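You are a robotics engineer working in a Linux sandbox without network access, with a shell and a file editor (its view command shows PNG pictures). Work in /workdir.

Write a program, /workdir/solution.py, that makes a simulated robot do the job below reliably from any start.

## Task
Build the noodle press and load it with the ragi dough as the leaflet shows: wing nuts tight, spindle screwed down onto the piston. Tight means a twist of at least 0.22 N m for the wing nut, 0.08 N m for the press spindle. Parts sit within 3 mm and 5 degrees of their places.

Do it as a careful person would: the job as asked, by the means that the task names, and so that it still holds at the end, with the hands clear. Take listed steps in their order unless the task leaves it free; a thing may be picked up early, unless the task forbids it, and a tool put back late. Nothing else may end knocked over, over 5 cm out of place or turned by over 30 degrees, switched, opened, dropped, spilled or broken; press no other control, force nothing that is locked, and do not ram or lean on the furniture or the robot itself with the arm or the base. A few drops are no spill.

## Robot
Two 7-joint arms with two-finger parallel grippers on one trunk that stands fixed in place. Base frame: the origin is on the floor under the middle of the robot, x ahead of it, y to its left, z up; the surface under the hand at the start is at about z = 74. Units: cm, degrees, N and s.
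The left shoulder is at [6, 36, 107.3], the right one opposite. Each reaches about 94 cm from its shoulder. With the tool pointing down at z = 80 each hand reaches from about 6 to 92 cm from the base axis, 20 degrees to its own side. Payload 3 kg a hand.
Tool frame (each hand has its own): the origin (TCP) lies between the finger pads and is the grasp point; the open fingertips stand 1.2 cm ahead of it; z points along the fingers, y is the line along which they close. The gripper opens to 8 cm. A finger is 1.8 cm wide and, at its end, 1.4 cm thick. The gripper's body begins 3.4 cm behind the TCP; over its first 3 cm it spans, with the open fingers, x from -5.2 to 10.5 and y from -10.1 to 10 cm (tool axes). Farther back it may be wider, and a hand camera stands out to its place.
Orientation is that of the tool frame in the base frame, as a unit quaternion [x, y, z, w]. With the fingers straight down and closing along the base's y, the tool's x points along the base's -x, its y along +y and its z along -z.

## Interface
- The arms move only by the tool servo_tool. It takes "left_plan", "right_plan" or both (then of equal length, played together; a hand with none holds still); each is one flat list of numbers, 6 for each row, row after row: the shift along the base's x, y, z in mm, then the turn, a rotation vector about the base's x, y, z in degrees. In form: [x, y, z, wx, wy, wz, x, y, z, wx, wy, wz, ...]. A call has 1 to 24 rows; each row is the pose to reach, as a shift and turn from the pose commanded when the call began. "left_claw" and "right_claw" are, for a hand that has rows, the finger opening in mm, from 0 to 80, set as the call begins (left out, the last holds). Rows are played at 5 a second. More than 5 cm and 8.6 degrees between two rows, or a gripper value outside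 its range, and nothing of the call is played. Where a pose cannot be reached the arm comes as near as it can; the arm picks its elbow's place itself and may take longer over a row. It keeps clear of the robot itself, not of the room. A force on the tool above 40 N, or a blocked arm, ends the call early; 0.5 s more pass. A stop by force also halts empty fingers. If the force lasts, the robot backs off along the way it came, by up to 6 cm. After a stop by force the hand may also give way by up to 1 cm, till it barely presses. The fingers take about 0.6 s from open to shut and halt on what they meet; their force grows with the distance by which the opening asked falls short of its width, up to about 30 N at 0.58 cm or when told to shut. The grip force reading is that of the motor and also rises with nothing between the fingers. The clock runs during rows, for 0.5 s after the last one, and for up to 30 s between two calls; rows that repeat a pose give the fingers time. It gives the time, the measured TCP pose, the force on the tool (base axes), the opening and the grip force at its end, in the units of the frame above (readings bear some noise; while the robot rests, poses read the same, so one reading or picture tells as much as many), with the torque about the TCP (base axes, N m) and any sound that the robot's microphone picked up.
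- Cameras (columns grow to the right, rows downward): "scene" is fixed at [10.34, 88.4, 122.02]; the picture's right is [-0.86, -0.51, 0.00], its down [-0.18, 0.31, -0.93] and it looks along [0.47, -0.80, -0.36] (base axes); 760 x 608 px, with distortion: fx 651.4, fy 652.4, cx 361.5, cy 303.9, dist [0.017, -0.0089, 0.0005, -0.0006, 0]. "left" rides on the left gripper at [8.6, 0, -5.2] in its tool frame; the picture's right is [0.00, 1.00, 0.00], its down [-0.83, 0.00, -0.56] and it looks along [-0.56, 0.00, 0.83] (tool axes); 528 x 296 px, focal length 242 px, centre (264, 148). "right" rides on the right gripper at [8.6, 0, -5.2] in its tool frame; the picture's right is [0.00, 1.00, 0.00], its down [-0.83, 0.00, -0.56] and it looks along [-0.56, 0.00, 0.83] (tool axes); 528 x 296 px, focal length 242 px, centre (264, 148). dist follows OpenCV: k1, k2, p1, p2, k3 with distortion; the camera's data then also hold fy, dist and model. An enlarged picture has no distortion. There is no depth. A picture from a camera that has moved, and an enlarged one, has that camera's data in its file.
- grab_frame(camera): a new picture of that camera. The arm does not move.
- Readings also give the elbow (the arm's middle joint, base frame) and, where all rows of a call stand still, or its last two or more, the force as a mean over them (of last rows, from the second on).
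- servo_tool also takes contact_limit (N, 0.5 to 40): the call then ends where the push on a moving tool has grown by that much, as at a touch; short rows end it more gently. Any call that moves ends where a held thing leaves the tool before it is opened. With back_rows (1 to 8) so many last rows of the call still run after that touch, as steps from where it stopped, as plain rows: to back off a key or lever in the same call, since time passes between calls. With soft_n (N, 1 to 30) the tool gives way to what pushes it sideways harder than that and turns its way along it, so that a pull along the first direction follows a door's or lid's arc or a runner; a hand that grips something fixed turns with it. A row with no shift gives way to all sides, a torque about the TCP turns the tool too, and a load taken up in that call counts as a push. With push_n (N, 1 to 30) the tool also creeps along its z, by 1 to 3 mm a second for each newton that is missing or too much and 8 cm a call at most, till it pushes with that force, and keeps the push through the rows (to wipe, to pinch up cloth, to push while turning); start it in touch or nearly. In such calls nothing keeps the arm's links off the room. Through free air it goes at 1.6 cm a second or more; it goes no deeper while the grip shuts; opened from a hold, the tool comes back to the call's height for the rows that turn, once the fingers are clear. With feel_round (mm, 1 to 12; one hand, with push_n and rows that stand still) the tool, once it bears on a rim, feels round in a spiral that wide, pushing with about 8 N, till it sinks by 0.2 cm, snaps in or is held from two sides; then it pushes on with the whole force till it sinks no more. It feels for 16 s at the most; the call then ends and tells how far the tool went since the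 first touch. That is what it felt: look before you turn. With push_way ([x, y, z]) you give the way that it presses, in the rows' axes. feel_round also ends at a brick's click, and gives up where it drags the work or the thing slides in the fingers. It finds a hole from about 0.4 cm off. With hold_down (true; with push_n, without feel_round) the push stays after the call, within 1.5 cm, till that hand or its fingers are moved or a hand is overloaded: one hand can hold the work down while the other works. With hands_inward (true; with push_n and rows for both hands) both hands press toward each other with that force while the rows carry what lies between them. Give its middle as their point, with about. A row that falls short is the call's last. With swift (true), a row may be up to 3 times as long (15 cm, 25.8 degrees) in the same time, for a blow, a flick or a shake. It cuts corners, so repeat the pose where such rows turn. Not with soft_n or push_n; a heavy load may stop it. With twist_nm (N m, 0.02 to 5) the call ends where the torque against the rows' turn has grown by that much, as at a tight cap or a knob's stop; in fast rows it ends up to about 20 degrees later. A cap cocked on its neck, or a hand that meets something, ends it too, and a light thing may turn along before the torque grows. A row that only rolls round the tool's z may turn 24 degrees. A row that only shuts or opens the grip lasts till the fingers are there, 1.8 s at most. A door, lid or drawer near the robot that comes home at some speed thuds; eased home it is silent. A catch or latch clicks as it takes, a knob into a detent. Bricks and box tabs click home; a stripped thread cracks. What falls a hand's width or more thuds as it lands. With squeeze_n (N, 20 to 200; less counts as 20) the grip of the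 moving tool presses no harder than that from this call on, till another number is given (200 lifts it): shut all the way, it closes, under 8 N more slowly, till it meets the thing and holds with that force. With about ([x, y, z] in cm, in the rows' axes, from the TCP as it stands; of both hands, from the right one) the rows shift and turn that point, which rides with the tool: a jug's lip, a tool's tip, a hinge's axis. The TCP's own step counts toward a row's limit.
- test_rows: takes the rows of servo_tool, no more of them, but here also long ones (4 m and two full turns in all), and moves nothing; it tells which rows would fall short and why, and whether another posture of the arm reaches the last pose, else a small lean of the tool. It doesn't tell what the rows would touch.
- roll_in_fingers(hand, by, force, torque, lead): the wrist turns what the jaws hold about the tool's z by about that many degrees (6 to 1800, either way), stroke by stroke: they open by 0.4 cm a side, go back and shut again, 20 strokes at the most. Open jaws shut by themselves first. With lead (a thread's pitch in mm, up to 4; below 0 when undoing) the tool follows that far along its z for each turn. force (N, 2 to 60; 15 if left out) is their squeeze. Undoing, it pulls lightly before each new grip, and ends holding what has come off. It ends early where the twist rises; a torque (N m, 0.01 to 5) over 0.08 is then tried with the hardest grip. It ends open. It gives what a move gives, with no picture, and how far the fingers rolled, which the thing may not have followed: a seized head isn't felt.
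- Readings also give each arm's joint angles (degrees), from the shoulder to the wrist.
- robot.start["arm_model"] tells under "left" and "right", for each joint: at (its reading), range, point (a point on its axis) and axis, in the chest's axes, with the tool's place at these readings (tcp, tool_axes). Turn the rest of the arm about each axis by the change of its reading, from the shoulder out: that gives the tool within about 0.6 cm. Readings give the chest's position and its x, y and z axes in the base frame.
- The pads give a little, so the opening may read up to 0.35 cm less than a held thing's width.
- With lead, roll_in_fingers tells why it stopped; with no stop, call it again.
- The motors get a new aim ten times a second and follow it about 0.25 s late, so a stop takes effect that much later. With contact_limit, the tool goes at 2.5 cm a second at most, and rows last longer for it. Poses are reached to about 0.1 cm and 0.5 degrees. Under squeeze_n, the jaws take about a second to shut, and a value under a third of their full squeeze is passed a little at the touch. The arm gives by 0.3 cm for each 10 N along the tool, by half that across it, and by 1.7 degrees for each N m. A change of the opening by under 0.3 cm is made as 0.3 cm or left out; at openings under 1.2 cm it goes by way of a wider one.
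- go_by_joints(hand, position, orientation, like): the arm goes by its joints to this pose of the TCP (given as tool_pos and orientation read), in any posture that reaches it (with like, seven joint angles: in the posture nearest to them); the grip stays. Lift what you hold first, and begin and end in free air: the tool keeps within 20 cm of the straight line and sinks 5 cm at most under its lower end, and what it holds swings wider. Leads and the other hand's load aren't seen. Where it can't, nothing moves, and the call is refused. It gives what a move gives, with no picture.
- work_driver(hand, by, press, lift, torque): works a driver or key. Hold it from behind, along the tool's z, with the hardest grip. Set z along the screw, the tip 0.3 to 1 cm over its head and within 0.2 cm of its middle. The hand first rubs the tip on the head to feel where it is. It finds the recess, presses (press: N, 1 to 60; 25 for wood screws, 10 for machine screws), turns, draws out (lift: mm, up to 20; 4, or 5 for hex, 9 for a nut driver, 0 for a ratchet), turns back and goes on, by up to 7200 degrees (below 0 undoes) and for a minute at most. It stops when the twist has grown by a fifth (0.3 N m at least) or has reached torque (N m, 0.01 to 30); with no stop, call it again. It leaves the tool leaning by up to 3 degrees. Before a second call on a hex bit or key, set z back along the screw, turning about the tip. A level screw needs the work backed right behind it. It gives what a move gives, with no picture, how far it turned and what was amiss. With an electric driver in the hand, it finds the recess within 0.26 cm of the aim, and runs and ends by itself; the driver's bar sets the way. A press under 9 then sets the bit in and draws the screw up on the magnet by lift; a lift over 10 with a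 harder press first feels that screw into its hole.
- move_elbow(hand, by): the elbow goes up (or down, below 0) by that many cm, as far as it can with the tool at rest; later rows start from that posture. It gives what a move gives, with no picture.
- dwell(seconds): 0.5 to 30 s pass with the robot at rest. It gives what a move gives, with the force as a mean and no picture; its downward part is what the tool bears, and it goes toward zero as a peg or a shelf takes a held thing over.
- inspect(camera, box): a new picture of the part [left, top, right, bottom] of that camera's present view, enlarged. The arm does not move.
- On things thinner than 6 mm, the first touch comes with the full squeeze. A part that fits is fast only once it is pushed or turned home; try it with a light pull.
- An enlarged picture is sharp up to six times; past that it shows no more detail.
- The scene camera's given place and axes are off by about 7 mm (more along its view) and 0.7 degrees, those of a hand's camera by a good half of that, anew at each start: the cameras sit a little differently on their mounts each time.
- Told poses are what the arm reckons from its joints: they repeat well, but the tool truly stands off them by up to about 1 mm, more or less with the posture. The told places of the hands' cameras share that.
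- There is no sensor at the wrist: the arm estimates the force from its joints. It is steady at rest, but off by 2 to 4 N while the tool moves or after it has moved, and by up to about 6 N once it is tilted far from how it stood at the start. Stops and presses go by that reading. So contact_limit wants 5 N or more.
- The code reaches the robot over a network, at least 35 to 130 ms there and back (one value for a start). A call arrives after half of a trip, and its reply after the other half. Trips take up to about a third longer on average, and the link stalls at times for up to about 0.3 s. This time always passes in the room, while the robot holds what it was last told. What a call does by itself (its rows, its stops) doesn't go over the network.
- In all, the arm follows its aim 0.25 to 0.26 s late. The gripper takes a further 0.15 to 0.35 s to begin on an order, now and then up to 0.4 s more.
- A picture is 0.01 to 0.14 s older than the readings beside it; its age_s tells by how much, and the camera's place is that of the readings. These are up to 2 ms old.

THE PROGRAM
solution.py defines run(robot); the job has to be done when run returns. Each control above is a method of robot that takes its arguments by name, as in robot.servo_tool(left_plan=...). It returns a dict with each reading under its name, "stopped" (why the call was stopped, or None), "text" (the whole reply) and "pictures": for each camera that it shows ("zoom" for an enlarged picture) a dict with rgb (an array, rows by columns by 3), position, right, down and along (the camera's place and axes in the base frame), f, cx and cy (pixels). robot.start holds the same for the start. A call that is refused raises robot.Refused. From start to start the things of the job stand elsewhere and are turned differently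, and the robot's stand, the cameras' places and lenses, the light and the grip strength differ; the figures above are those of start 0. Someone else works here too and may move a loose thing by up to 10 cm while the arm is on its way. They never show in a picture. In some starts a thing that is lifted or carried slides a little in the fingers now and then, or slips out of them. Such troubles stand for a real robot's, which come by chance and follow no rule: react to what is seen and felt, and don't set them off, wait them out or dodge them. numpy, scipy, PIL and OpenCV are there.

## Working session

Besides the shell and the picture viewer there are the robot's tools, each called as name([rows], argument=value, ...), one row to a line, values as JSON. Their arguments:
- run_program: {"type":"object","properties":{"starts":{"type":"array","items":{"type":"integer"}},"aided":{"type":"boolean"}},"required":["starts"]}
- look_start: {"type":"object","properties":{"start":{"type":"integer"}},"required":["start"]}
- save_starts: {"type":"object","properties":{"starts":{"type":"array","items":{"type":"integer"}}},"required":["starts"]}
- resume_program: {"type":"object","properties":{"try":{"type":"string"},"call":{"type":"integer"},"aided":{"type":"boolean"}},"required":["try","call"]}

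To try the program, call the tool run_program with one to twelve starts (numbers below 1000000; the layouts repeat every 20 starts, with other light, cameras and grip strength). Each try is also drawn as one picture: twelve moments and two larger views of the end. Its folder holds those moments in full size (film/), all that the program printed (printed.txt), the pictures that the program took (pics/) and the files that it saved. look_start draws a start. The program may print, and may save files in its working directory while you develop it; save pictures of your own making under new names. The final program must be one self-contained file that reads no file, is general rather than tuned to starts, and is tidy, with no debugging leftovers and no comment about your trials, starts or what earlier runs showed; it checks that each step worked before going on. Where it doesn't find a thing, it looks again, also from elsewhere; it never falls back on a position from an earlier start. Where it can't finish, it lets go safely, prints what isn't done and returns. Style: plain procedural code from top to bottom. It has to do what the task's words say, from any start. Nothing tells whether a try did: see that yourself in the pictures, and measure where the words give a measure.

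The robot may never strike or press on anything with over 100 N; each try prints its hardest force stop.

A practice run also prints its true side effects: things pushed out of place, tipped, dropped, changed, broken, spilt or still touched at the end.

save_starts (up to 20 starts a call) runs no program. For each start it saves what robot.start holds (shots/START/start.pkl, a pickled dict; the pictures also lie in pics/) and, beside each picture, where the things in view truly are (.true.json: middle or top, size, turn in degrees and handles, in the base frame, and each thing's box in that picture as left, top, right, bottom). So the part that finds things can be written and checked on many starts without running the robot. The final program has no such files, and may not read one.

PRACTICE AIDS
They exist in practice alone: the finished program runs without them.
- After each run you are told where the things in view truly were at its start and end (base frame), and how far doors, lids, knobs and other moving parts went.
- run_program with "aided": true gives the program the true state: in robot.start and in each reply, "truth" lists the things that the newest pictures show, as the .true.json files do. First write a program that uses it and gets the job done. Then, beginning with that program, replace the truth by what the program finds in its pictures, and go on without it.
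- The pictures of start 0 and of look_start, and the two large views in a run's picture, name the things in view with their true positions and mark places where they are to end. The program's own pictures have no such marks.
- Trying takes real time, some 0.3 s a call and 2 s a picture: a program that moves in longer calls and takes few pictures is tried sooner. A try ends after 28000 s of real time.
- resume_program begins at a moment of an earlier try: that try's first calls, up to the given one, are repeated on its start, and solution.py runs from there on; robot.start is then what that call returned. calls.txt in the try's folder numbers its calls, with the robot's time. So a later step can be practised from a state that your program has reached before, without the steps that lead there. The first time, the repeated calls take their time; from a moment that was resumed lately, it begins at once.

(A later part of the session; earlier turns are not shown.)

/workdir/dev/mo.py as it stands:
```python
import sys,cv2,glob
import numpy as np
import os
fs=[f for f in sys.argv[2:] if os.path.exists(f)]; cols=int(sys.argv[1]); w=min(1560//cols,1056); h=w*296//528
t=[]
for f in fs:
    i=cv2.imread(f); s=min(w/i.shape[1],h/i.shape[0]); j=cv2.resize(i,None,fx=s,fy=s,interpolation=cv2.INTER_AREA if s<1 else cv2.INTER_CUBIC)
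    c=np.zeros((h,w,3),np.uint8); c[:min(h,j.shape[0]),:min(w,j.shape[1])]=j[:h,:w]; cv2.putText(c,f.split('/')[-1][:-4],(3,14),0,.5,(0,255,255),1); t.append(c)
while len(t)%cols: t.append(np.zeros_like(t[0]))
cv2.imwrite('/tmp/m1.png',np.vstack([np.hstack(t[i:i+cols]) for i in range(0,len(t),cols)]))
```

run_program(starts=[150,151,153,154,155,157,158,160,161,166,169,179])

```text
start 150: the program ran to its end; ended at 1498 s after 1002 calls; force stops 0; side effects: none; picture: runs/067_start150/film.png
truly, at the start (base frame, cm): press base middle [61.1, 4.9, 82.0], turned -90.0 degrees; steel noodle dish middle [42.3, 16.1, 75.2], turned 77.0 degrees; barrel cradle middle [65.2, 24.0, 75.8], turned -98.0 degrees; head plate middle [65.6, 43.1, 75.0], turned -21.0 degrees; press barrel middle [64.7, -21.0, 77.0], turned 64.0 degrees; noodle die middle [47.4, -5.0, 74.6], turned 99.0 degrees; ragi dough middle [44.0, -20.4, 75.9], turned -93.0 degrees; brass piston middle [53.2, -16.7, 75.6], turned -126.0 degrees; black press leg middle [70.1, -12.7, 76.7], turned 179.0 degrees; steel press sleeve middle [73.4, 6.5, 77.1], turned 31.0 degrees; black press leg middle [55.7, -10.6, 76.7], turned 175.0 degrees; steel press sleeve middle [64.4, -13.9, 77.1], turned 137.0 degrees; black press leg middle [45.7, 2.2, 76.7], turned -86.0 degrees; steel press sleeve middle [51.8, -28.4, 77.1], turned 138.0 degrees; wing nut middle [78.9, -26.8, 74.9], turned -58.0 degrees; wing nut middle [58.1, -33.8, 74.9], turned 60.0 degrees
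truly, at the end (base frame, cm): press base middle [61.1, 4.9, 82.0], turned -90.0 degrees; steel noodle dish middle [61.1, 5.0, 77.0], turned 31.0 degrees; barrel cradle middle [62.9, 4.9, 81.7], turned -90.0 degrees; head plate middle [62.8, 4.9, 89.3], turned -90.0 degrees; press barrel middle [61.2, 4.9, 83.9], turned 80.0 degrees; brass piston middle [61.2, 5.0, 86.1], turned -116.0 degrees; black press leg middle [57.7, 10.8, 78.5], turned -150.0 degrees; steel press sleeve middle [57.8, -1.0, 85.2], turned 23.0 degrees; black press leg middle [57.7, -1.0, 78.5], turned 174.0 degrees; steel press sleeve middle [57.7, 10.8, 85.2], turned 169.0 degrees; black press leg middle [67.9, 4.9, 78.5], turned -76.0 degrees; steel press sleeve middle [67.9, 4.9, 85.2], turned 156.0 degrees; wing nut middle [57.7, 10.8, 90.1], turned -39.0 degrees; wing nut middle [67.9, 4.9, 90.1], turned 161.0 degrees; wing nut middle [57.8, -1.0, 90.2], turned 144.0 degrees; press spindle middle [61.1, 4.9, 92.1], turned 45.0 degrees
The press is built and loaded.

start 151: the program ran to its end; ended at 1740 s after 1156 calls; force stops 1, the hardest at 40 N; side effects: none; picture: runs/067_start151/film.png
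truly, at the start (base frame, cm): press base middle [63.0, 25.0, 82.0], turned -90.0 degrees; steel noodle dish middle [44.9, 20.7, 75.2], turned 39.0 degrees; barrel cradle middle [72.2, 43.9, 75.8], turned -99.0 degrees; head plate middle [74.3, 61.3, 75.0], turned 4.0 degrees; press barrel middle [62.9, -18.5, 77.0], turned -113.0 degrees; noodle die middle [60.0, -6.4, 74.6], turned 125.0 degrees; ragi dough middle [49.1, 4.4, 75.9], turned -96.0 degrees; brass piston middle [52.1, -4.8, 75.6], turned -78.0 degrees; black press leg middle [76.2, 21.2, 76.7], turned 104.0 degrees; steel press sleeve middle [47.2, -11.3, 77.1], turned -72.0 degrees; black press leg middle [64.8, 11.6, 76.7], turned -20.0 degrees; steel press sleeve middle [84.0, 1.1, 77.1], turned 145.0 degrees; black press leg middle [77.9, 14.8, 76.7], turned -84.0 degrees; steel press sleeve middle [73.5, -4.9, 77.1], turned -53.0 degrees; wing nut middle [81.3, 26.7, 74.9], turned -137.0 degrees; wing nut middle [70.2, 6.3, 74.9], turned -129.0 degrees
truly, at the end (base frame, cm): press base middle [63.0, 25.0, 82.0], turned -91.0 degrees; steel noodle dish middle [63.0, 25.0, 77.0], turned -20.0 degrees; barrel cradle middle [64.7, 25.1, 81.7], turned -91.0 degrees; head plate middle [62.2, 26.5, 89.3], turned 29.0 degrees; press barrel middle [63.0, 25.0, 83.9], turned -27.0 degrees; brass piston middle [63.0, 25.0, 86.1], turned -23.0 degrees; black press leg middle [59.5, 19.2, 78.5], turned 80.0 degrees; steel press sleeve middle [69.8, 24.9, 85.2], turned -37.0 degrees; black press leg middle [69.8, 24.8, 78.5], turned -10.0 degrees; steel press sleeve middle [59.7, 31.0, 85.2], turned 157.0 degrees; black press leg middle [59.7, 31.0, 78.5], turned -56.0 degrees; steel press sleeve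 middle [59.5, 19.2, 85.2], turned -33.0 degrees; wing nut middle [59.5, 19.2, 90.2], turned -179.0 degrees; wing nut middle [69.8, 24.9, 90.2], turned -179.0 degrees; wing nut middle [59.7, 31.0, 90.1], turned -175.0 degrees; press spindle middle [63.0, 25.0, 92.1], turned 63.0 degrees
The press is built and loaded.

start 153: the program ran to its end; ended at 1887 s after 1176 calls; force stops 0; side effects: none; picture: runs/067_start153/film.png
truly, at the start (base frame, cm): press base middle [56.3, 16.1, 82.0], turned -90.0 degrees; steel noodle dish middle [39.8, 18.9, 75.2], turned -12.0 degrees; barrel cradle middle [67.2, 36.9, 75.8], turned -94.0 degrees; head plate middle [61.3, 62.2, 75.0], turned -53.0 degrees; press barrel middle [64.6, -28.2, 77.0], turned 151.0 degrees; noodle die middle [67.1, -6.3, 74.6], turned -50.0 degrees; ragi dough middle [46.3, 0.8, 75.9], turned -98.0 degrees; brass piston middle [55.2, -20.9, 75.6], turned 154.0 degrees; black press leg middle [38.1, 7.9, 76.7], turned -106.0 degrees; steel press sleeve middle [45.8, -27.3, 77.1], turned -141.0 degrees; black press leg middle [54.4, 2.9, 76.7], turned 155.0 degrees; steel press sleeve middle [70.7, 7.2, 77.1], turned -96.0 degrees; black press leg middle [53.4, -7.3, 76.7], turned -93.0 degrees; steel press sleeve middle [72.6, -17.5, 77.1], turned -64.0 degrees; wing nut middle [62.1, 2.7, 74.9], turned 14.0 degrees; wing nut middle [66.1, -13.1, 74.9], turned -10.0 degrees
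truly, at the end (base frame, cm): press base middle [56.3, 16.1, 82.0], turned -91.0 degrees; steel noodle dish middle [56.3, 16.1, 77.0], turned 12.0 degrees; barrel cradle middle [58.0, 16.0, 81.7], turned -91.0 degrees; head plate middle [58.0, 16.2, 89.3], turned -90.0 degrees; press barrel middle [56.3, 16.1, 83.9], turned -153.0 degrees; brass piston middle [56.3, 16.2, 86.1], turned -165.0 degrees; black press leg middle [63.1, 16.1, 78.5], turned -91.0 degrees; steel press sleeve middle [63.1, 16.0, 85.2], turned -100.0 degrees; black press leg middle [52.9, 10.3, 78.5], turned 167.0 degrees; steel press sleeve middle [53.0, 22.1, 85.2], turned -92.0 degrees; black press leg middle [52.9, 22.1, 78.5], turned -63.0 degrees; steel press sleeve middle [52.9, 10.3, 85.2], turned 8.0 degrees; wing nut middle [52.8, 10.3, 90.1], turned -37.0 degrees; wing nut middle [63.1, 16.1, 90.2], turned -5.0 degrees; wing nut middle [53.0, 22.1, 90.1], turned 170.0 degrees; press spindle middle [56.3, 16.2, 92.1], turned 54.0 degrees
The press is built and loaded.

start 154: the program ran to its end; ended at 2029 s after 1338 calls; force stops 0; side effects: none; picture: runs/067_start154/film.png
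truly, at the start (base frame, cm): press base middle [59.3, 1.4, 82.0], turned -90.0 degrees; steel noodle dish middle [47.5, 19.8, 75.2], turned 10.0 degrees; barrel cradle middle [64.4, 23.3, 75.8], turned -59.0 degrees; head plate middle [64.3, 44.1, 75.0], turned -109.0 degrees; press barrel middle [70.3, -29.8, 77.0], turned -66.0 degrees; noodle die middle [49.8, -34.1, 74.6], turned 171.0 degrees; ragi dough middle [45.1, -15.3, 75.9], turned -95.0 degrees; brass piston middle [44.6, -6.1, 75.6], turned -113.0 degrees; black press leg middle [38.4, 12.7, 76.7], turned -126.0 degrees; steel press sleeve middle [64.7, -15.9, 77.1], turned -107.0 degrees; black press leg middle [48.1, -27.8, 76.7], turned -91.0 degrees; steel press sleeve middle [55.7, -16.6, 77.1], turned -15.0 degrees; black press leg middle [47.3, -23.0, 76.7], turned -134.0 degrees; steel press sleeve middle [54.1, -25.7, 77.1], turned 48.0 degrees; wing nut middle [36.3, -3.8, 74.9], turned 96.0 degrees; wing nut middle [71.5, 4.2, 74.9], turned -110.0 degrees
truly, at the end (base frame, cm): press base middle [59.3, 1.4, 82.0], turned -91.0 degrees; steel noodle dish middle [59.5, 1.4, 77.0], turned 56.0 degrees; barrel cradle middle [61.0, 1.4, 81.7], turned -91.0 degrees; head plate middle [58.5, 0.0, 89.3], turned 149.0 degrees; press barrel middle [59.4, 1.5, 83.9], turned -7.0 degrees; brass piston middle [59.3, 1.5, 86.1], turned -95.0 degrees; black press leg middle [55.9, -4.5, 78.5], turned -147.0 degrees; steel press sleeve middle [56.1, 7.3, 85.2], turned -88.0 degrees; black press leg middle [66.1, 1.3, 78.5], turned -122.0 degrees; steel press sleeve middle [55.9, -4.4, 85.2], turned 0.0 degrees; black press leg middle [56.1, 7.4, 78.5], turned -111.0 degrees; steel press sleeve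 middle [66.2, 1.3, 85.2], turned 63.0 degrees; wing nut middle [66.1, 1.3, 90.2], turned -92.0 degrees; wing nut middle [56.0, 7.4, 90.2], turned 168.0 degrees; wing nut middle [55.9, -4.4, 90.1], turned 118.0 degrees; press spindle middle [59.4, 1.4, 92.1], turned 41.0 degrees
The press is built and loaded.

start 155: the program ran to its end; ended at 1587 s after 1107 calls; force stops 0; side effects: none; picture: runs/067_start155/film.png
truly, at the start (base frame, cm): press base middle [53.4, 19.5, 82.0], turned -92.0 degrees; steel noodle dish middle [40.9, 42.6, 75.2], turned 94.0 degrees; barrel cradle middle [59.8, 38.4, 75.8], turned -86.0 degrees; head plate middle [66.7, 60.5, 75.0], turned -61.0 degrees; press barrel middle [59.7, -24.1, 77.0], turned 142.0 degrees; noodle die middle [34.6, 11.3, 74.6], turned -55.0 degrees; ragi dough middle [35.9, -0.7, 75.9], turned -82.0 degrees; brass piston middle [47.8, -6.5, 75.6], turned -1.0 degrees; black press leg middle [43.7, -14.0, 76.7], turned -171.0 degrees; steel press sleeve middle [46.7, -0.7, 77.1], turned 15.0 degrees; black press leg middle [61.7, -16.1, 76.7], turned 62.0 degrees; steel press sleeve middle [60.5, -5.0, 77.1], turned -102.0 degrees; black press leg middle [57.7, 3.0, 76.7], turned 93.0 degrees; steel press sleeve middle [40.7, 19.5, 77.1], turned -129.0 degrees; wing nut middle [37.2, -16.4, 74.9], turned 62.0 degrees; wing nut middle [35.3, 20.9, 74.9], turned -177.0 degrees
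truly, at the end (base frame, cm): press base middle [53.4, 19.5, 82.0], turned -92.0 degrees; steel noodle dish middle [53.4, 19.4, 77.0], turned 33.0 degrees; barrel cradle middle [55.1, 19.4, 81.7], turned -92.0 degrees; head plate middle [55.1, 19.5, 89.3], turned -92.0 degrees; press barrel middle [53.4, 19.6, 83.9], turned -176.0 degrees; brass piston middle [53.3, 19.6, 86.1], turned 28.0 degrees; black press leg middle [60.2, 19.3, 78.5], turned -128.0 degrees; steel press sleeve middle [50.3, 25.5, 85.2], turned 39.0 degrees; black press leg middle [50.2, 25.5, 78.5], turned 103.0 degrees; steel press sleeve middle [60.2, 19.2, 85.2], turned -89.0 degrees; black press leg middle [49.7, 13.7, 78.5], turned 100.0 degrees; steel press sleeve middle [49.8, 13.7, 85.2], turned -136.0 degrees; wing nut middle [60.2, 19.2, 90.1], turned 166.0 degrees; wing nut middle [49.8, 13.7, 90.1], turned -37.0 degrees; wing nut middle [50.2, 25.5, 90.2], turned -174.0 degrees; press spindle middle [53.4, 19.5, 92.1], turned 56.0 degrees
The press is built and loaded.

start 157: the program ran to its end; ended at 1533 s after 1045 calls; force stops 0; side effects: none; picture: runs/067_start157/film.png
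truly, at the start (base frame, cm): press base middle [59.9, 14.4, 82.0], turned -87.0 degrees; steel noodle dish middle [41.0, 28.4, 75.2], turned -60.0 degrees; barrel cradle middle [65.5, 34.7, 75.8], turned -69.0 degrees; head plate middle [72.1, 63.5, 75.0], turned 75.0 degrees; press barrel middle [75.5, -18.4, 77.0], turned -122.0 degrees; noodle die middle [60.0, -26.1, 74.6], turned 55.0 degrees; ragi dough middle [41.0, 0.7, 75.9], turned -106.0 degrees; brass piston middle [48.8, -14.6, 75.6], turned -42.0 degrees; black press leg middle [36.0, -10.2, 76.7], turned -91.0 degrees; steel press sleeve middle [52.2, 0.0, 77.1], turned -119.0 degrees; black press leg middle [36.5, 16.4, 76.7], turned -169.0 degrees; steel press sleeve middle [47.0, 9.6, 77.1], turned 129.0 degrees; black press leg middle [54.0, -7.0, 76.7], turned -85.0 degrees; steel press sleeve middle [71.7, 1.5, 77.1], turned 27.0 degrees; wing nut middle [64.2, 0.6, 74.9], turned 159.0 degrees; wing nut middle [61.1, -8.8, 74.9], turned 132.0 degrees
truly, at the end (base frame, cm): press base middle [59.9, 14.4, 82.0], turned -87.0 degrees; steel noodle dish middle [60.0, 14.3, 77.0], turned -48.0 degrees; barrel cradle middle [61.6, 14.5, 81.7], turned -87.0 degrees; head plate middle [58.9, 15.9, 89.3], turned 33.0 degrees; press barrel middle [59.8, 14.3, 83.9], turned -75.0 degrees; brass piston middle [59.9, 14.3, 86.1], turned -25.0 degrees; black press leg middle [66.7, 14.7, 78.5], turned -50.0 degrees; steel press sleeve middle [66.7, 14.7, 85.2], turned -58.0 degrees; black press leg middle [56.8, 8.4, 78.5], turned -170.0 degrees; steel press sleeve middle [56.7, 8.4, 85.2], turned 125.0 degrees; black press leg middle [56.2, 20.1, 78.5], turned -50.0 degrees; steel press sleeve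 middle [56.1, 20.1, 85.2], turned 45.0 degrees; wing nut middle [56.8, 8.3, 90.2], turned 155.0 degrees; wing nut middle [66.7, 14.7, 90.2], turned 177.0 degrees; wing nut middle [56.2, 20.1, 90.2], turned -2.0 degrees; press spindle middle [59.8, 14.4, 92.1], turned 53.0 degrees
The press is built and loaded.

start 158: the program ran to its end; ended at 1845 s after 1157 calls; force stops 0; side effects: none; picture: runs/067_start158/film.png
truly, at the start (base frame, cm): press base middle [48.7, 8.5, 82.0], turned -90.0 degrees; steel noodle dish middle [43.1, 30.1, 75.2], turned -84.0 degrees; barrel cradle middle [59.3, 29.5, 75.8], turned -93.0 degrees; head plate middle [76.8, 50.6, 75.0], turned -27.0 degrees; press barrel middle [56.5, -20.6, 77.0], turned 14.0 degrees; noodle die middle [62.6, -0.9, 74.6], turned 79.0 degrees; ragi dough middle [44.3, -6.7, 75.9], turned -83.0 degrees; brass piston middle [48.3, -17.1, 75.6], turned -180.0 degrees; black press leg middle [36.4, 5.5, 76.7], turned 124.0 degrees; steel press sleeve middle [66.5, 16.9, 77.1], turned 32.0 degrees; black press leg middle [35.8, -6.0, 76.7], turned -2.0 degrees; steel press sleeve middle [67.7, -11.1, 77.1], turned -168.0 degrees; black press leg middle [31.0, -3.0, 76.7], turned -23.0 degrees; steel press sleeve middle [56.0, -3.6, 77.1], turned -8.0 degrees; wing nut middle [35.3, 17.5, 74.9], turned 3.0 degrees; wing nut middle [78.6, -16.7, 74.9], turned -127.0 degrees
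truly, at the end (base frame, cm): press base middle [48.7, 8.4, 82.0], turned -91.0 degrees; steel noodle dish middle [48.7, 8.4, 77.0], turned -177.0 degrees; barrel cradle middle [50.4, 8.4, 81.7], turned -91.0 degrees; head plate middle [50.4, 8.3, 89.3], turned -91.0 degrees; press barrel middle [48.6, 8.4, 83.9], turned 60.0 degrees; brass piston middle [48.7, 8.3, 86.1], turned -163.0 degrees; black press leg middle [45.2, 2.6, 78.5], turned 147.0 degrees; steel press sleeve middle [45.5, 14.4, 85.2], turned 12.0 degrees; black press leg middle [45.4, 14.3, 78.5], turned 21.0 degrees; steel press sleeve middle [55.5, 8.2, 85.2], turned -153.0 degrees; black press leg middle [55.4, 8.3, 78.5], turned 7.0 degrees; steel press sleeve middle [45.2, 2.6, 85.2], turned -64.0 degrees; wing nut middle [45.2, 2.6, 90.1], turned 145.0 degrees; wing nut middle [45.4, 14.4, 90.2], turned 170.0 degrees; wing nut middle [55.5, 8.3, 90.2], turned 147.0 degrees; press spindle middle [48.7, 8.4, 92.1], turned 42.0 degrees
The press is built and loaded.

start 160: the program ran to its end; ended at 1529 s after 1025 calls; force stops 0; side effects: none; picture: runs/067_start160/film.png
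truly, at the start (base frame, cm): press base middle [61.5, 4.6, 82.0], turned -84.0 degrees; steel noodle dish middle [54.7, 21.5, 75.2], turned -91.0 degrees; barrel cradle middle [71.0, 23.2, 75.8], turned -90.0 degrees; head plate middle [83.1, 43.0, 75.0], turned -24.0 degrees; press barrel middle [46.3, -35.6, 77.0], turned 74.0 degrees; noodle die middle [57.8, -36.4, 74.6], turned 49.0 degrees; ragi dough middle [50.9, -19.5, 75.9], turned -99.0 degrees; brass piston middle [60.9, -17.4, 75.6], turned -152.0 degrees; black press leg middle [77.7, -21.4, 76.7], turned 113.0 degrees; steel press sleeve middle [75.3, 12.4, 77.1], turned 64.0 degrees; black press leg middle [42.7, -24.5, 76.7], turned 101.0 degrees; steel press sleeve middle [47.0, -2.2, 77.1], turned 84.0 degrees; black press leg middle [78.0, -39.8, 76.7], turned 31.0 degrees; steel press sleeve middle [61.2, -25.5, 77.1], turned 66.0 degrees; wing nut middle [76.9, -28.2, 74.9], turned 93.0 degrees; wing nut middle [47.0, 3.8, 74.9], turned -50.0 degrees
truly, at the end (base frame, cm): press base middle [61.5, 4.5, 82.0], turned -84.0 degrees; steel noodle dish middle [61.5, 4.6, 77.0], turned -142.0 degrees; barrel cradle middle [60.7, 3.0, 81.7], turned 156.0 degrees; head plate middle [63.2, 4.7, 89.3], turned -84.0 degrees; press barrel middle [61.4, 4.5, 83.9], turned 141.0 degrees; brass piston middle [61.5, 4.4, 86.1], turned -158.0 degrees; black press leg middle [58.6, -1.6, 78.5], turned 142.0 degrees; steel press sleeve middle [57.6, 10.1, 85.2], turned 37.0 degrees; black press leg middle [57.6, 10.0, 78.5], turned 142.0 degrees; steel press sleeve middle [58.6, -1.7, 85.2], turned 80.0 degrees; black press leg middle [68.3, 5.1, 78.5], turned 75.0 degrees; steel press sleeve middle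 [68.3, 5.2, 85.2], turned 95.0 degrees; wing nut middle [68.2, 5.2, 90.1], turned -43.0 degrees; wing nut middle [58.6, -1.7, 90.2], turned 130.0 degrees; wing nut middle [57.5, 10.1, 90.1], turned -33.0 degrees; press spindle middle [61.5, 4.6, 92.1], turned 46.0 degrees
The press is built and loaded.

start 161: the program ran to its end; ended at 1555 s after 1016 calls; force stops 0; side effects: none; picture: runs/067_start161/film.png
truly, at the start (base frame, cm): press base middle [58.3, 9.6, 82.0], turned -90.0 degrees; steel noodle dish middle [39.7, 9.7, 75.2], turned 136.0 degrees; barrel cradle middle [68.1, 28.3, 75.8], turned -99.0 degrees; head plate middle [79.6, 46.1, 75.0], turned 2.0 degrees; press barrel middle [67.4, -18.2, 77.0], turned -121.0 degrees; noodle die middle [56.3, -32.1, 74.6], turned -39.0 degrees; ragi dough middle [43.3, -10.4, 75.9], turned -70.0 degrees; brass piston middle [42.2, -24.2, 75.6], turned -169.0 degrees; black press leg middle [37.1, -0.3, 76.7], turned 18.0 degrees; steel press sleeve middle [74.9, -11.2, 77.1], turned -157.0 degrees; black press leg middle [63.9, -25.6, 76.7], turned -169.0 degrees; steel press sleeve middle [58.5, -13.2, 77.1], turned -2.0 degrees; black press leg middle [67.9, -10.2, 76.7], turned 82.0 degrees; steel press sleeve middle [70.2, 8.4, 77.1], turned 103.0 degrees; wing nut middle [47.2, 25.8, 74.9], turned -103.0 degrees; wing nut middle [75.6, -20.1, 74.9], turned -21.0 degrees
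truly, at the end (base frame, cm): press base middle [58.3, 9.6, 82.0], turned -90.0 degrees; steel noodle dish middle [58.2, 9.6, 77.0], turned 167.0 degrees; barrel cradle middle [59.9, 9.6, 81.7], turned -90.0 degrees; head plate middle [57.4, 11.1, 89.3], turned 30.0 degrees; press barrel middle [58.3, 9.6, 83.9], turned -75.0 degrees; brass piston middle [58.2, 9.6, 86.1], turned -140.0 degrees; black press leg middle [54.8, 3.7, 78.5], turned 43.0 degrees; steel press sleeve middle [54.9, 15.5, 85.2], turned -136.0 degrees; black press leg middle [65.1, 9.6, 78.5], turned -149.0 degrees; steel press sleeve middle [65.1, 9.6, 85.2], turned 24.0 degrees; black press leg middle [55.0, 15.5, 78.5], turned 81.0 degrees; steel press sleeve middle [54.9, 3.7, 85.2], turned 114.0 degrees; wing nut middle [54.9, 3.7, 90.1], turned 143.0 degrees; wing nut middle [65.1, 9.6, 90.2], turned -3.0 degrees; wing nut middle [54.9, 15.5, 90.1], turned -7.0 degrees; press spindle middle [58.2, 9.6, 92.1], turned 48.0 degrees
The press is built and loaded.

start 166: the program ran to its end; ended at 1551 s after 1052 calls; force stops 0; side effects: press dough broken; picture: runs/067_start166/film.png
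truly, at the start (base frame, cm): press base middle [46.5, 19.6, 82.0], turned -90.0 degrees; steel noodle dish middle [35.2, 35.7, 75.2], turned -86.0 degrees; barrel cradle middle [52.3, 43.6, 75.8], turned -82.0 degrees; head plate middle [49.9, 64.7, 75.0], turned 69.0 degrees; press barrel middle [46.3, 1.1, 77.0], turned 98.0 degrees; noodle die middle [57.8, -2.9, 74.6], turned -134.0 degrees; ragi dough middle [32.5, 3.0, 75.9], turned -96.0 degrees; brass piston middle [73.7, -1.4, 75.6], turned 6.0 degrees; black press leg middle [47.5, -8.4, 76.7], turned 54.0 degrees; steel press sleeve middle [51.6, 32.9, 77.1], turned 8.0 degrees; black press leg middle [64.2, 9.2, 76.7], turned 175.0 degrees; steel press sleeve middle [30.9, -14.9, 77.1], turned 100.0 degrees; black press leg middle [29.4, -7.8, 76.7], turned -158.0 degrees; steel press sleeve middle [63.5, 4.3, 77.1], turned -37.0 degrees; wing nut middle [50.9, -21.8, 74.9], turned 174.0 degrees; wing nut middle [39.9, -9.3, 74.9], turned -133.0 degrees
truly, at the end (base frame, cm): press base middle [46.4, 19.6, 82.0], turned -90.0 degrees; steel noodle dish middle [46.4, 19.5, 77.0], turned -134.0 degrees; barrel cradle middle [48.2, 19.6, 81.7], turned -90.0 degrees; head plate middle [45.6, 21.1, 89.3], turned 29.0 degrees; press barrel middle [46.4, 19.6, 83.9], turned 113.0 degrees; brass piston middle [46.4, 19.5, 86.1], turned 30.0 degrees; black press leg middle [43.0, 25.6, 78.5], turned 84.0 degrees; steel press sleeve middle [43.1, 13.7, 85.2], turned 65.0 degrees; black press leg middle [43.0, 13.8, 78.5], turned 96.0 degrees; steel press sleeve middle [53.2, 19.6, 85.2], turned 148.0 degrees; black press leg middle [53.2, 19.7, 78.5], turned -105.0 degrees; steel press sleeve middle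 [43.1, 25.6, 85.2], turned -21.0 degrees; wing nut middle [53.2, 19.6, 90.1], turned 168.0 degrees; wing nut middle [43.0, 25.5, 90.1], turned 176.0 degrees; wing nut middle [43.1, 13.7, 90.1], turned -21.0 degrees; press spindle middle [46.4, 19.6, 92.1], turned 53.0 degrees
The press is built and loaded.

start 169: the program ran to its end; ended at 1671 s after 1111 calls; force stops 0; side effects: none; picture: runs/067_start169/film.png
truly, at the start (base frame, cm): press base middle [46.1, 7.4, 82.0], turned -100.0 degrees; steel noodle dish middle [32.5, 26.5, 75.2], turned 148.0 degrees; barrel cradle middle [52.2, 27.1, 75.8], turned -86.0 degrees; head plate middle [52.5, 56.3, 75.0], turned 72.0 degrees; press barrel middle [44.7, -8.8, 77.0], turned -169.0 degrees; noodle die middle [39.0, -23.8, 74.6], turned 137.0 degrees; ragi dough middle [33.4, -8.7, 75.9], turned -91.0 degrees; brass piston middle [31.2, -19.0, 75.6], turned 73.0 degrees; black press leg middle [56.3, -13.3, 76.7], turned -149.0 degrees; steel press sleeve middle [64.5, 20.3, 77.1], turned -117.0 degrees; black press leg middle [52.8, -31.1, 76.7], turned 127.0 degrees; steel press sleeve middle [48.8, -36.2, 77.1], turned -6.0 degrees; black press leg middle [63.9, -5.0, 76.7], turned -107.0 degrees; steel press sleeve middle [59.1, 5.0, 77.1], turned -21.0 degrees; wing nut middle [29.5, -30.1, 74.9], turned -91.0 degrees; wing nut middle [48.9, -21.9, 74.9], turned -72.0 degrees
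truly, at the end (base frame, cm): press base middle [46.1, 7.4, 82.0], turned -100.0 degrees; steel noodle dish middle [46.2, 7.4, 77.0], turned 168.0 degrees; barrel cradle middle [47.8, 7.2, 81.7], turned -101.0 degrees; head plate middle [45.5, 9.1, 89.3], turned 20.0 degrees; press barrel middle [46.0, 7.5, 83.9], turned -165.0 degrees; brass piston middle [46.1, 7.6, 86.1], turned 93.0 degrees; black press leg middle [43.8, 13.9, 78.5], turned -121.0 degrees; steel press sleeve middle [43.9, 13.9, 85.2], turned -126.0 degrees; black press leg middle [52.8, 6.2, 78.5], turned 162.0 degrees; steel press sleeve middle [52.8, 6.2, 85.2], turned 31.0 degrees; black press leg middle [41.7, 2.3, 78.5], turned -94.0 degrees; steel press sleeve middle [41.7, 2.3, 85.2], turned 4.0 degrees; wing nut middle [52.8, 6.2, 90.1], turned -21.0 degrees; wing nut middle [43.8, 13.8, 90.1], turned 155.0 degrees; wing nut middle [41.7, 2.3, 90.1], turned -33.0 degrees; press spindle middle [46.1, 7.5, 92.1], turned 40.0 degrees
The press is built and loaded.

start 179: the program ran to its end; ended at 1476 s after 992 calls; force stops 0; side effects: none; picture: runs/067_start179/film.png
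truly, at the start (base frame, cm): press base middle [53.0, 10.0, 82.0], turned -90.0 degrees; steel noodle dish middle [36.5, 33.5, 75.2], turned 5.0 degrees; barrel cradle middle [61.7, 30.4, 75.8], turned -69.0 degrees; head plate middle [70.8, 51.3, 75.0], turned -18.0 degrees; press barrel middle [67.5, -32.2, 77.0], turned -100.0 degrees; noodle die middle [45.8, -32.1, 74.6], turned 93.0 degrees; ragi dough middle [40.1, -11.6, 75.9], turned -96.0 degrees; brass piston middle [47.1, 25.8, 75.6], turned 53.0 degrees; black press leg middle [40.7, 7.2, 76.7], turned -129.0 degrees; steel press sleeve middle [60.3, -31.7, 77.1], turned 120.0 degrees; black press leg middle [31.5, -20.2, 76.7], turned -116.0 degrees; steel press sleeve middle [69.2, 5.8, 77.1], turned -149.0 degrees; black press leg middle [31.7, 7.3, 76.7], turned -50.0 degrees; steel press sleeve middle [52.6, -3.3, 77.1], turned 107.0 degrees; wing nut middle [53.1, -8.7, 74.9], turned 132.0 degrees; wing nut middle [38.5, 0.4, 74.9], turned -37.0 degrees
truly, at the end (base frame, cm): press base middle [53.0, 10.0, 82.0], turned -90.0 degrees; steel noodle dish middle [53.0, 9.9, 77.0], turned -26.0 degrees; barrel cradle middle [54.7, 10.0, 81.7], turned -90.0 degrees; head plate middle [54.7, 10.0, 89.3], turned -90.0 degrees; press barrel middle [53.0, 9.9, 83.9], turned -42.0 degrees; brass piston middle [53.0, 9.9, 86.1], turned 55.0 degrees; black press leg middle [49.6, 4.1, 78.5], turned -109.0 degrees; steel press sleeve middle [59.8, 9.9, 85.2], turned 165.0 degrees; black press leg middle [59.7, 10.0, 78.5], turned -83.0 degrees; steel press sleeve middle [49.6, 15.9, 85.2], turned 173.0 degrees; black press leg middle [49.6, 15.9, 78.5], turned -63.0 degrees; steel press sleeve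 middle [49.6, 4.1, 85.2], turned 80.0 degrees; wing nut middle [49.6, 15.9, 90.2], turned 167.0 degrees; wing nut middle [49.6, 4.1, 90.2], turned 156.0 degrees; wing nut middle [59.8, 10.0, 90.2], turned -28.0 degrees; press spindle middle [53.0, 10.0, 92.1], turned -134.0 degrees
The press is built and loaded.
```

```bash
cd /workdir; awk '/===== 7/{f=1} /===== 9/{f=0} f' runs/067_start166/trace.txt | cut -c1-200; echo; for r in runs/06[467]_*; do echo "$r $(grep -E ' pinch ' $r/trace.txt | cut -d' ' -f4- | tr '\n' '|' | cut -c1-170) $(awk '/===== 7/{f=1} /===== 8/{f=0} f' $r/trace.txt | grep -c 'left the tool')"; done; grep "tighten open" runs/067_start166/trace.txt
```

```text
[309 434] ===== 7 dough
[314 438] sight dough  -0.08   0.02  -0.03 rv [-0.01 -0.01  2.45] 1.00
[316 441] sight dough   0.02  -0.00  -0.04 rv [-0.03 -0.02  1.87] 1.00
[320 447] STOP stopped in row 3 (right hand): the held thing left the tool; the commanded pose is now the measured 
[325 452] pinch 3.5599999999999996 3.55 [0.4, 0.2, 0.1, 0.0]
[332 461] pinch 3.51 3.51 [0.1, 0.7, 0.5, 0.6]
[335 465] STOP stopped in row 3 (right hand): the held thing left the tool; the commanded pose is now the measured 
[340 470] pinch 3.46 3.4 [0.8, 1.1, 0.9, 0.3]
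[340 470] gripped p [32.36  3.05 77.2 ] rv [-0.24  0.12 58.15] F [0.5, 2.6, -1.8] Tz 0.05 gap 3.4 0.3
[341 470] held dough  -0.02   0.05   0.19 rv [-0.03 -0.04 -0.  ] 0.82 gap 3.4 
[343 472] held dough  -0.02   0.05   0.08 rv [-0.34 -5.07  0.04] 0.94 gap 3.4 
[343 472] way 6 6 7 21 21 21 21 21 21 21 21
[346 477] held dough   0.00  -0.00   0.02 rv [-0.    0.02  0.01] 0.96 gap 3.4 
[348 477] press  -0.01   0.01  -0.11 rv [-0.  0.  0.] 0.91
[349 478] err [ 0.01 -0.06  0.39] [ 0.04 -0.1  -0.14]
[351 482] down -0.01 p [46.43 19.53 88.23] rv [-3.24  4.44 59.76] F [0.9, 0.4, -1.4] Tz 0.1 gap 3.4 0.9
[352 482] centre dough part [0. 0. 0.] barrel [-0.04 -0.15  0.19] 0.80 offset [-0.02 -0.1 ]
[353 483]    left [0.06 0.03]
[354 484]    left [-0.   -0.07]
[355 485]    left [-0.01 -0.07]
[356 486]    left [-0.04  0.06]
[357 487]    left [0.06 0.01]
[358 488]    left [0.05 0.01]
[359 489]    left [-0.1  -0.01]
[360 490]    left [0.02 0.01]
[363 493] seated dough  -0.22  -0.50  -0.01 rv [ 0.11 -0.04 -0.19] 0.82
[363 493] dough colour 0.59 0.51 n 112
[363 493] saved s07 at call 363
[363 493] ===== 8 piston
[370 502] sight piston  -0.09   0.14  -0.13 rv [0.   0.01 0.  ] 0.98
[372 505] sight piston   0.09   0.04  -0.11 rv [-0.   -0.02 -0.72] 0.98
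[374 509] gripped p [73.62 -1.53 77.1 ] rv [-0.12  0.   35.28] F [1.1, -0.6, -1.2] Tz 0.04 gap 1.52 44.3
[375 509] held piston  -0.01  -0.07   0.05 rv [-0.45 -1.79  0.21] 0.93 gap 1.52 
[377 510] held piston  -0.01  -0.00  -0.00 rv [-0.3  -0.07 -0.05] 0.95 gap 1.52 
[377 510] way 6 6 6 6 11 11 11 11 11 11 11 7 12 13 13 21 21 21 21 21 18
[381 518] held piston  -0.01  -0.01   0.04 rv [-0.63  1.97  0.28] 0.98 gap 1.52 
[383 518] press  -0.01  -0.01  -0.11 rv [-0.    0.   -0.03] 0.83
[384 520] err [ 0.08 -0.08  0.46] [-0.17  0.01 -0.2 ]
[386 523] down 0.07 p [46.49 19.46 88.31] rv [-1.32 -0.72 59.74] F [2.0, 0.1, -2.5] Tz 0.11 gap 1.52 43.7
[387 523] centre piston part [0. 0. 0.] barrel [-0.02 -0.18  0.16] 0.74 offset [-0.1  -0.09]
[388 524]    left [-0.1  -0.09]
[389 525]    left [ 0.05 -0.01]
[390 526]    left [ 0.04 -0.01]
[391 527]    left [ 0.04 -0.  ]
[394 530] seated piston  -0.04  -0.17  -0.02 rv [1.22 0.66 0.05] 0.94
[394 530] saved s08 at call 394

runs/064_start110 3.5599999999999996 3.56 [1.3, 1.5, 1.3, 1.4]| 1
runs/064_start111 3.5599999999999996 3.53 [1.4, 1.6, 1.7, 1.5]| 1
runs/064_start112 3.5599999999999996 3.5 [1.4, 1.1, 1.4, 1.0]| 1
runs/064_start113 3.5599999999999996 3.58 [1.2, 1.0, 1.0, 1.8]| 0
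runs/064_start114 3.5599999999999996 3.57 [1.0, 1.0, 1.2, 1.6]| 1
runs/064_start115 3.5599999999999996 3.59 [0.9, 0.9, 1.7, 1.6]| 0
runs/064_start116 3.5599999999999996 3.49 [1.4, 1.6, 1.8, 1.0]| 1
runs/064_start117 3.5599999999999996 3.52 [1.9, 1.5, 1.6, 1.7]| 1
runs/064_start118 3.5599999999999996 3.49 [1.6, 1.7, 1.9, 1.2]| 1
runs/064_start119 3.5599999999999996 3.53 [1.8, 1.5, 1.6, 1.8]| 1
runs/064_start120 3.5599999999999996 3.6 [0.4, 0.4, 0.4, 0.7]|3.51 3.5 [1.0, 0.0, 0.6, 1.1]| 2
runs/064_start125 3.5599999999999996 3.54 [0.6, 0.2, 0.9, 0.9]|3.5599999999999996 3.58 [0.0, 0.3, 0.4, 0.2]|3.51 3.5 [0.3, 1.1, 0.8, 0.5]| 2
runs/066_start121 3.5599999999999996 3.56 [1.4, 1.4, 1.3, 1.0]| 1
runs/066_start122 3.5599999999999996 3.43 [2.1, 2.8, 2.2, 2.3]| 1
runs/066_start123 3.5599999999999996 3.59 [0.3, 1.1, 0.5, 0.2]|3.51 3.51 [0.9, 0.5, 1.0, 0.8]| 2
runs/066_start124 3.5599999999999996 3.57 [0.7, 1.0, 1.4, 0.6]| 1
runs/066_start126 3.5599999999999996 3.56 [1.0, 0.8, 1.2, 1.3]| 1
runs/066_start127 3.5599999999999996 3.46 [1.3, 1.9, 1.3, 2.0]| 1
runs/066_start128 3.5599999999999996 3.54 [1.3, 1.3, 1.2, 1.2]| 1
runs/066_start129 3.5599999999999996 3.56 [0.8, 1.1, 0.7, 1.1]| 0
runs/066_start132 3.5599999999999996 3.56 [0.7, 1.8, 1.7, 1.0]| 1
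runs/066_start136 3.5599999999999996 3.52 [1.1, 1.3, 1.8, 1.8]| 1
runs/066_start139 3.5599999999999996 3.55 [0.9, 1.1, 1.4, 0.9]| 1
runs/066_start145 3.5599999999999996 3.59 [1.1, 1.3, 1.0, 0.4]| 1
runs/067_start150 3.5599999999999996 3.47 [1.9, 1.8, 1.4, 1.1]| 1
runs/067_start151 3.5599999999999996 3.58 [1.0, 1.8, 1.4, 1.2]| 0
runs/067_start153 3.5599999999999996 3.56 [0.9, 0.9, 0.8, 1.4]| 1
runs/067_start154 3.5599999999999996 3.56 [0.7, 0.7, 0.9, 1.3]| 1
runs/067_start155 3.5599999999999996 3.49 [1.5, 1.8, 2.0, 2.1]| 1
runs/067_start157 3.5599999999999996 3.52 [1.6, 1.9, 1.5, 1.1]| 1
runs/067_start158 3.5599999999999996 3.56 [1.3, 1.5, 0.8, 1.2]| 1
runs/067_start160 3.5599999999999996 3.55 [1.4, 1.2, 1.0, 1.2]| 1
runs/067_start161 3.5599999999999996 3.42 [2.3, 2.0, 2.6, 2.3]| 1
runs/067_start166 3.5599999999999996 3.55 [0.4, 0.2, 0.1, 0.0]|3.51 3.51 [0.1, 0.7, 0.5, 0.6]|3.46 3.4 [0.8, 1.1, 0.9, 0.3]| 2
runs/067_start169 3.5599999999999996 3.58 [1.2, 1.1, 1.0, 1.7]| 0
runs/067_start179 3.5599999999999996 3.57 [1.0, 0.8, 0.9, 1.3]| 1
[649 899] tighten open 0.18 true 0.78
[797 1147] tighten open 0.27 true 0.45
[961 1413] tighten open -0.06 true 0.63
[1045 1544] tighten open 0.14 true 0.33
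```

```bash
cd /workdir && ls; ls runs/067_start166 | head -20; grep -rl "broken" --include=*.txt --include=*.md --include=*.py --include=*.json . 2>/dev/null | head; grep -l "pinch\|dough" dev/*.py; for r in runs/06[467]_*; do echo "$(basename $r) grip $(grep ' gripped ' $r/trace.txt | awk '{print $NF}' | sort -n | tail -1) $(grep -E ' pinch ' $r/trace.txt | head -1 | cut -d' ' -f5-)"; done | sort -k3 -n | awk '{printf "%s | ", $0; if (NR%2==0) print ""}'
```

```text
build.sh
dev
final.sh
lay.py
pics
runs
shots
solution.py
src
start0
truth.py
calls.txt
film
film.png
known.pkl
o0121_sight_dish.jpg
o0123_sight_dish.jpg
o0126_held_dish.jpg
o0128_held_dish.jpg
o0131_held_dish.jpg
o0133_press.jpg
o0139_seated_dish.jpg
o0148_sight_leg.jpg
o0150_sight_leg.jpg
o0153_held_leg.jpg
o0155_held_leg.jpg
o0159_held_leg.jpg
o0161_press.jpg
o0167_seated_leg.jpg
o0174_sight_leg.jpg
o0176_sight_leg.jpg
dev/cal1.py
dev/cal3.py
dev/cal4.py
dev/dbg.py
dev/drops.py
dev/e2.py
dev/lib.py
dev/t29.py
dev/t3.py
dev/t31.py
dev/t32.py
dev/t33.py
dev/t5.py
dev/t8.py
dev/x13.py
dev/x23.py
dev/x3.py
067_start179 grip 20.4 3.57 [1.0, 0.8, 0.9, 1.3] | 067_start151 grip 20.5 3.58 [1.0, 1.8, 1.4, 1.2] | 
066_start145 grip 22.0 3.59 [1.1, 1.3, 1.0, 0.4] | 066_start128 grip 22.6 3.54 [1.3, 1.3, 1.2, 1.2] | 
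067_start160 grip 23.6 3.55 [1.4, 1.2, 1.0, 1.2] | 067_start157 grip 24.4 3.52 [1.6, 1.9, 1.5, 1.1] | 
067_start154 grip 24.6 3.56 [0.7, 0.7, 0.9, 1.3] | 064_start112 grip 26.5 3.5 [1.4, 1.1, 1.4, 1.0] | 
066_start126 grip 26.6 3.56 [1.0, 0.8, 1.2, 1.3] | 064_start110 grip 28.5 3.56 [1.3, 1.5, 1.3, 1.4] | 
066_start139 grip 29.4 3.55 [0.9, 1.1, 1.4, 0.9] | 064_start117 grip 30.4 3.52 [1.9, 1.5, 1.6, 1.7] | 
067_start150 grip 30.6 3.47 [1.9, 1.8, 1.4, 1.1] | 066_start136 grip 30.7 3.52 [1.1, 1.3, 1.8, 1.8] | 
066_start123 grip 32.3 3.59 [0.3, 1.1, 0.5, 0.2] | 067_start169 grip 33.8 3.58 [1.2, 1.1, 1.0, 1.7] | 
064_start116 grip 34.6 3.49 [1.4, 1.6, 1.8, 1.0] | 067_start158 grip 35.6 3.56 [1.3, 1.5, 0.8, 1.2] | 
066_start129 grip 35.7 3.56 [0.8, 1.1, 0.7, 1.1] | 066_start121 grip 36.3 3.56 [1.4, 1.4, 1.3, 1.0] | 
064_start113 grip 36.4 3.58 [1.2, 1.0, 1.0, 1.8] | 064_start115 grip 38.5 3.59 [0.9, 0.9, 1.7, 1.6] | 
066_start122 grip 38.8 3.43 [2.1, 2.8, 2.2, 2.3] | 067_start153 grip 38.8 3.56 [0.9, 0.9, 0.8, 1.4] | 
064_start120 grip 39.7 3.6 [0.4, 0.4, 0.4, 0.7] | 066_start124 grip 40.3 3.57 [0.7, 1.0, 1.4, 0.6] | 
064_start125 grip 40.5 3.54 [0.6, 0.2, 0.9, 0.9] | 066_start127 grip 40.7 3.46 [1.3, 1.9, 1.3, 2.0] | 
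064_start119 grip 40.9 3.53 [1.8, 1.5, 1.6, 1.8] | 067_start161 grip 41.5 3.42 [2.3, 2.0, 2.6, 2.3] | 
064_start114 grip 41.6 3.57 [1.0, 1.0, 1.2, 1.6] | 066_start132 grip 41.7 3.56 [0.7, 1.8, 1.7, 1.0] | 
064_start111 grip 42.6 3.53 [1.4, 1.6, 1.7, 1.5] | 064_start118 grip 42.7 3.49 [1.6, 1.7, 1.9, 1.2] | 
067_start155 grip 44.3 3.49 [1.5, 1.8, 2.0, 2.1] | 067_start166 grip 44.5 3.55 [0.4, 0.2, 0.1, 0.0] | 
```

```bash
cd /workdir && python dev/mo.py 3 runs/067_start166/o0316*.jpg runs/067_start166/o0341*.jpg runs/067_start166/o0343*.jpg runs/067_start166/o0346*.jpg runs/067_start166/o0352*.jpg runs/067_start166/o0363*.jpg
```

```text
(no output)
```

View /tmp/m1.png

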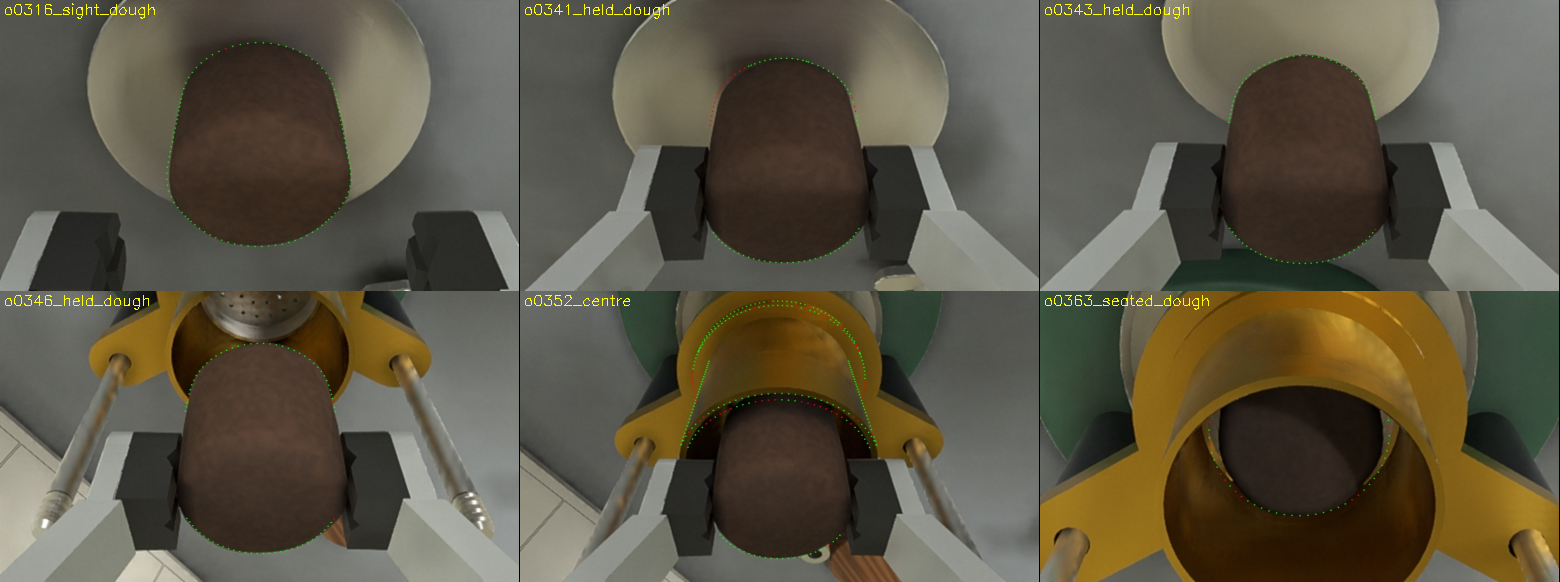

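```bash
cd /workdir && wc -l src/*.py && grep -n "def " src/h_steps.py && cat final.sh build.sh
```

```text
    83 src/a_head.py
   215 src/b_shapes.py
   222 src/c_fit.py
   242 src/d_find.py
   330 src/e_move.py
    94 src/f_survey.py
   194 src/g_grip.py
   658 src/h_steps.py
  2038 total
3:def close_up(hand, kind, pose):
7:def views_of(point, away, angles):
20:def spot(thing, pictures, limits):
34:def look_round(thing, place):
41:def look_for(thing):
62:def found_elsewhere(thing):
69:def sight(hand, thing, reach):
89:def let_go(hand, opening, rise):
95:def sight_held(hand):
119:def still_held(hand):
133:def pinch(hand, width):
144:def come_near(hand, thing, start, opening):
154:def draw_out(thing):
175:def pick(hand, thing, start, width):
197:def carry(hand, target):
211:def lined_up(seat, end):
222:def lower(hand, target, step, limits):
230:def wiggle(hand, goal):
241:def thread_down(hand, bottom, entry):
254:def into_block(hand, end):
273:def onto_table(hand, end):
290:def set_down(hand, end):
304:def put_back(hand):
327:def standing():
333:def note_press(pose):
341:def search_press(pictures, guess, sweep):
351:def sight_press(hand, point):
371:def look_for_press():
384:def line_up(hand, place, end):
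398:def centre_in_mouth(hand):
418:def rock_down(hand, goal):
428:def insert(hand, place, end):
452:def twist(hand):
456:def roll(hand, angle, sink, step, **options):
463:def start_thread(hand, place):
488:def grip_anew(hand, kind, axis):
500:def tighten(hand, kind, idle):
522:def screw_home(hand, place):
545:def shows_dough(picture, seat, blockers):
556:def seen_in_place(hand, kind, place):
573:def seated(hand, kind, place):
581:def loose_parts(kind):
585:def possible_moves(kind, seat):
595:def next_move(kind, seat):
604:def install(kind, place):
637:def withdraw():
645:def run(robot):
#!/bin/bash
cd /workdir; cat src/*.py | grep -v '#D$' > solution.py; python -c "compile(open('solution.py').read(),'s','exec')"; python dev/names.py solution.py
#!/bin/bash
cd /workdir; cat src/*.py dev/dbg.py $1 > solution.py; python -c "compile(open('solution.py').read(),'s','exec')"
```

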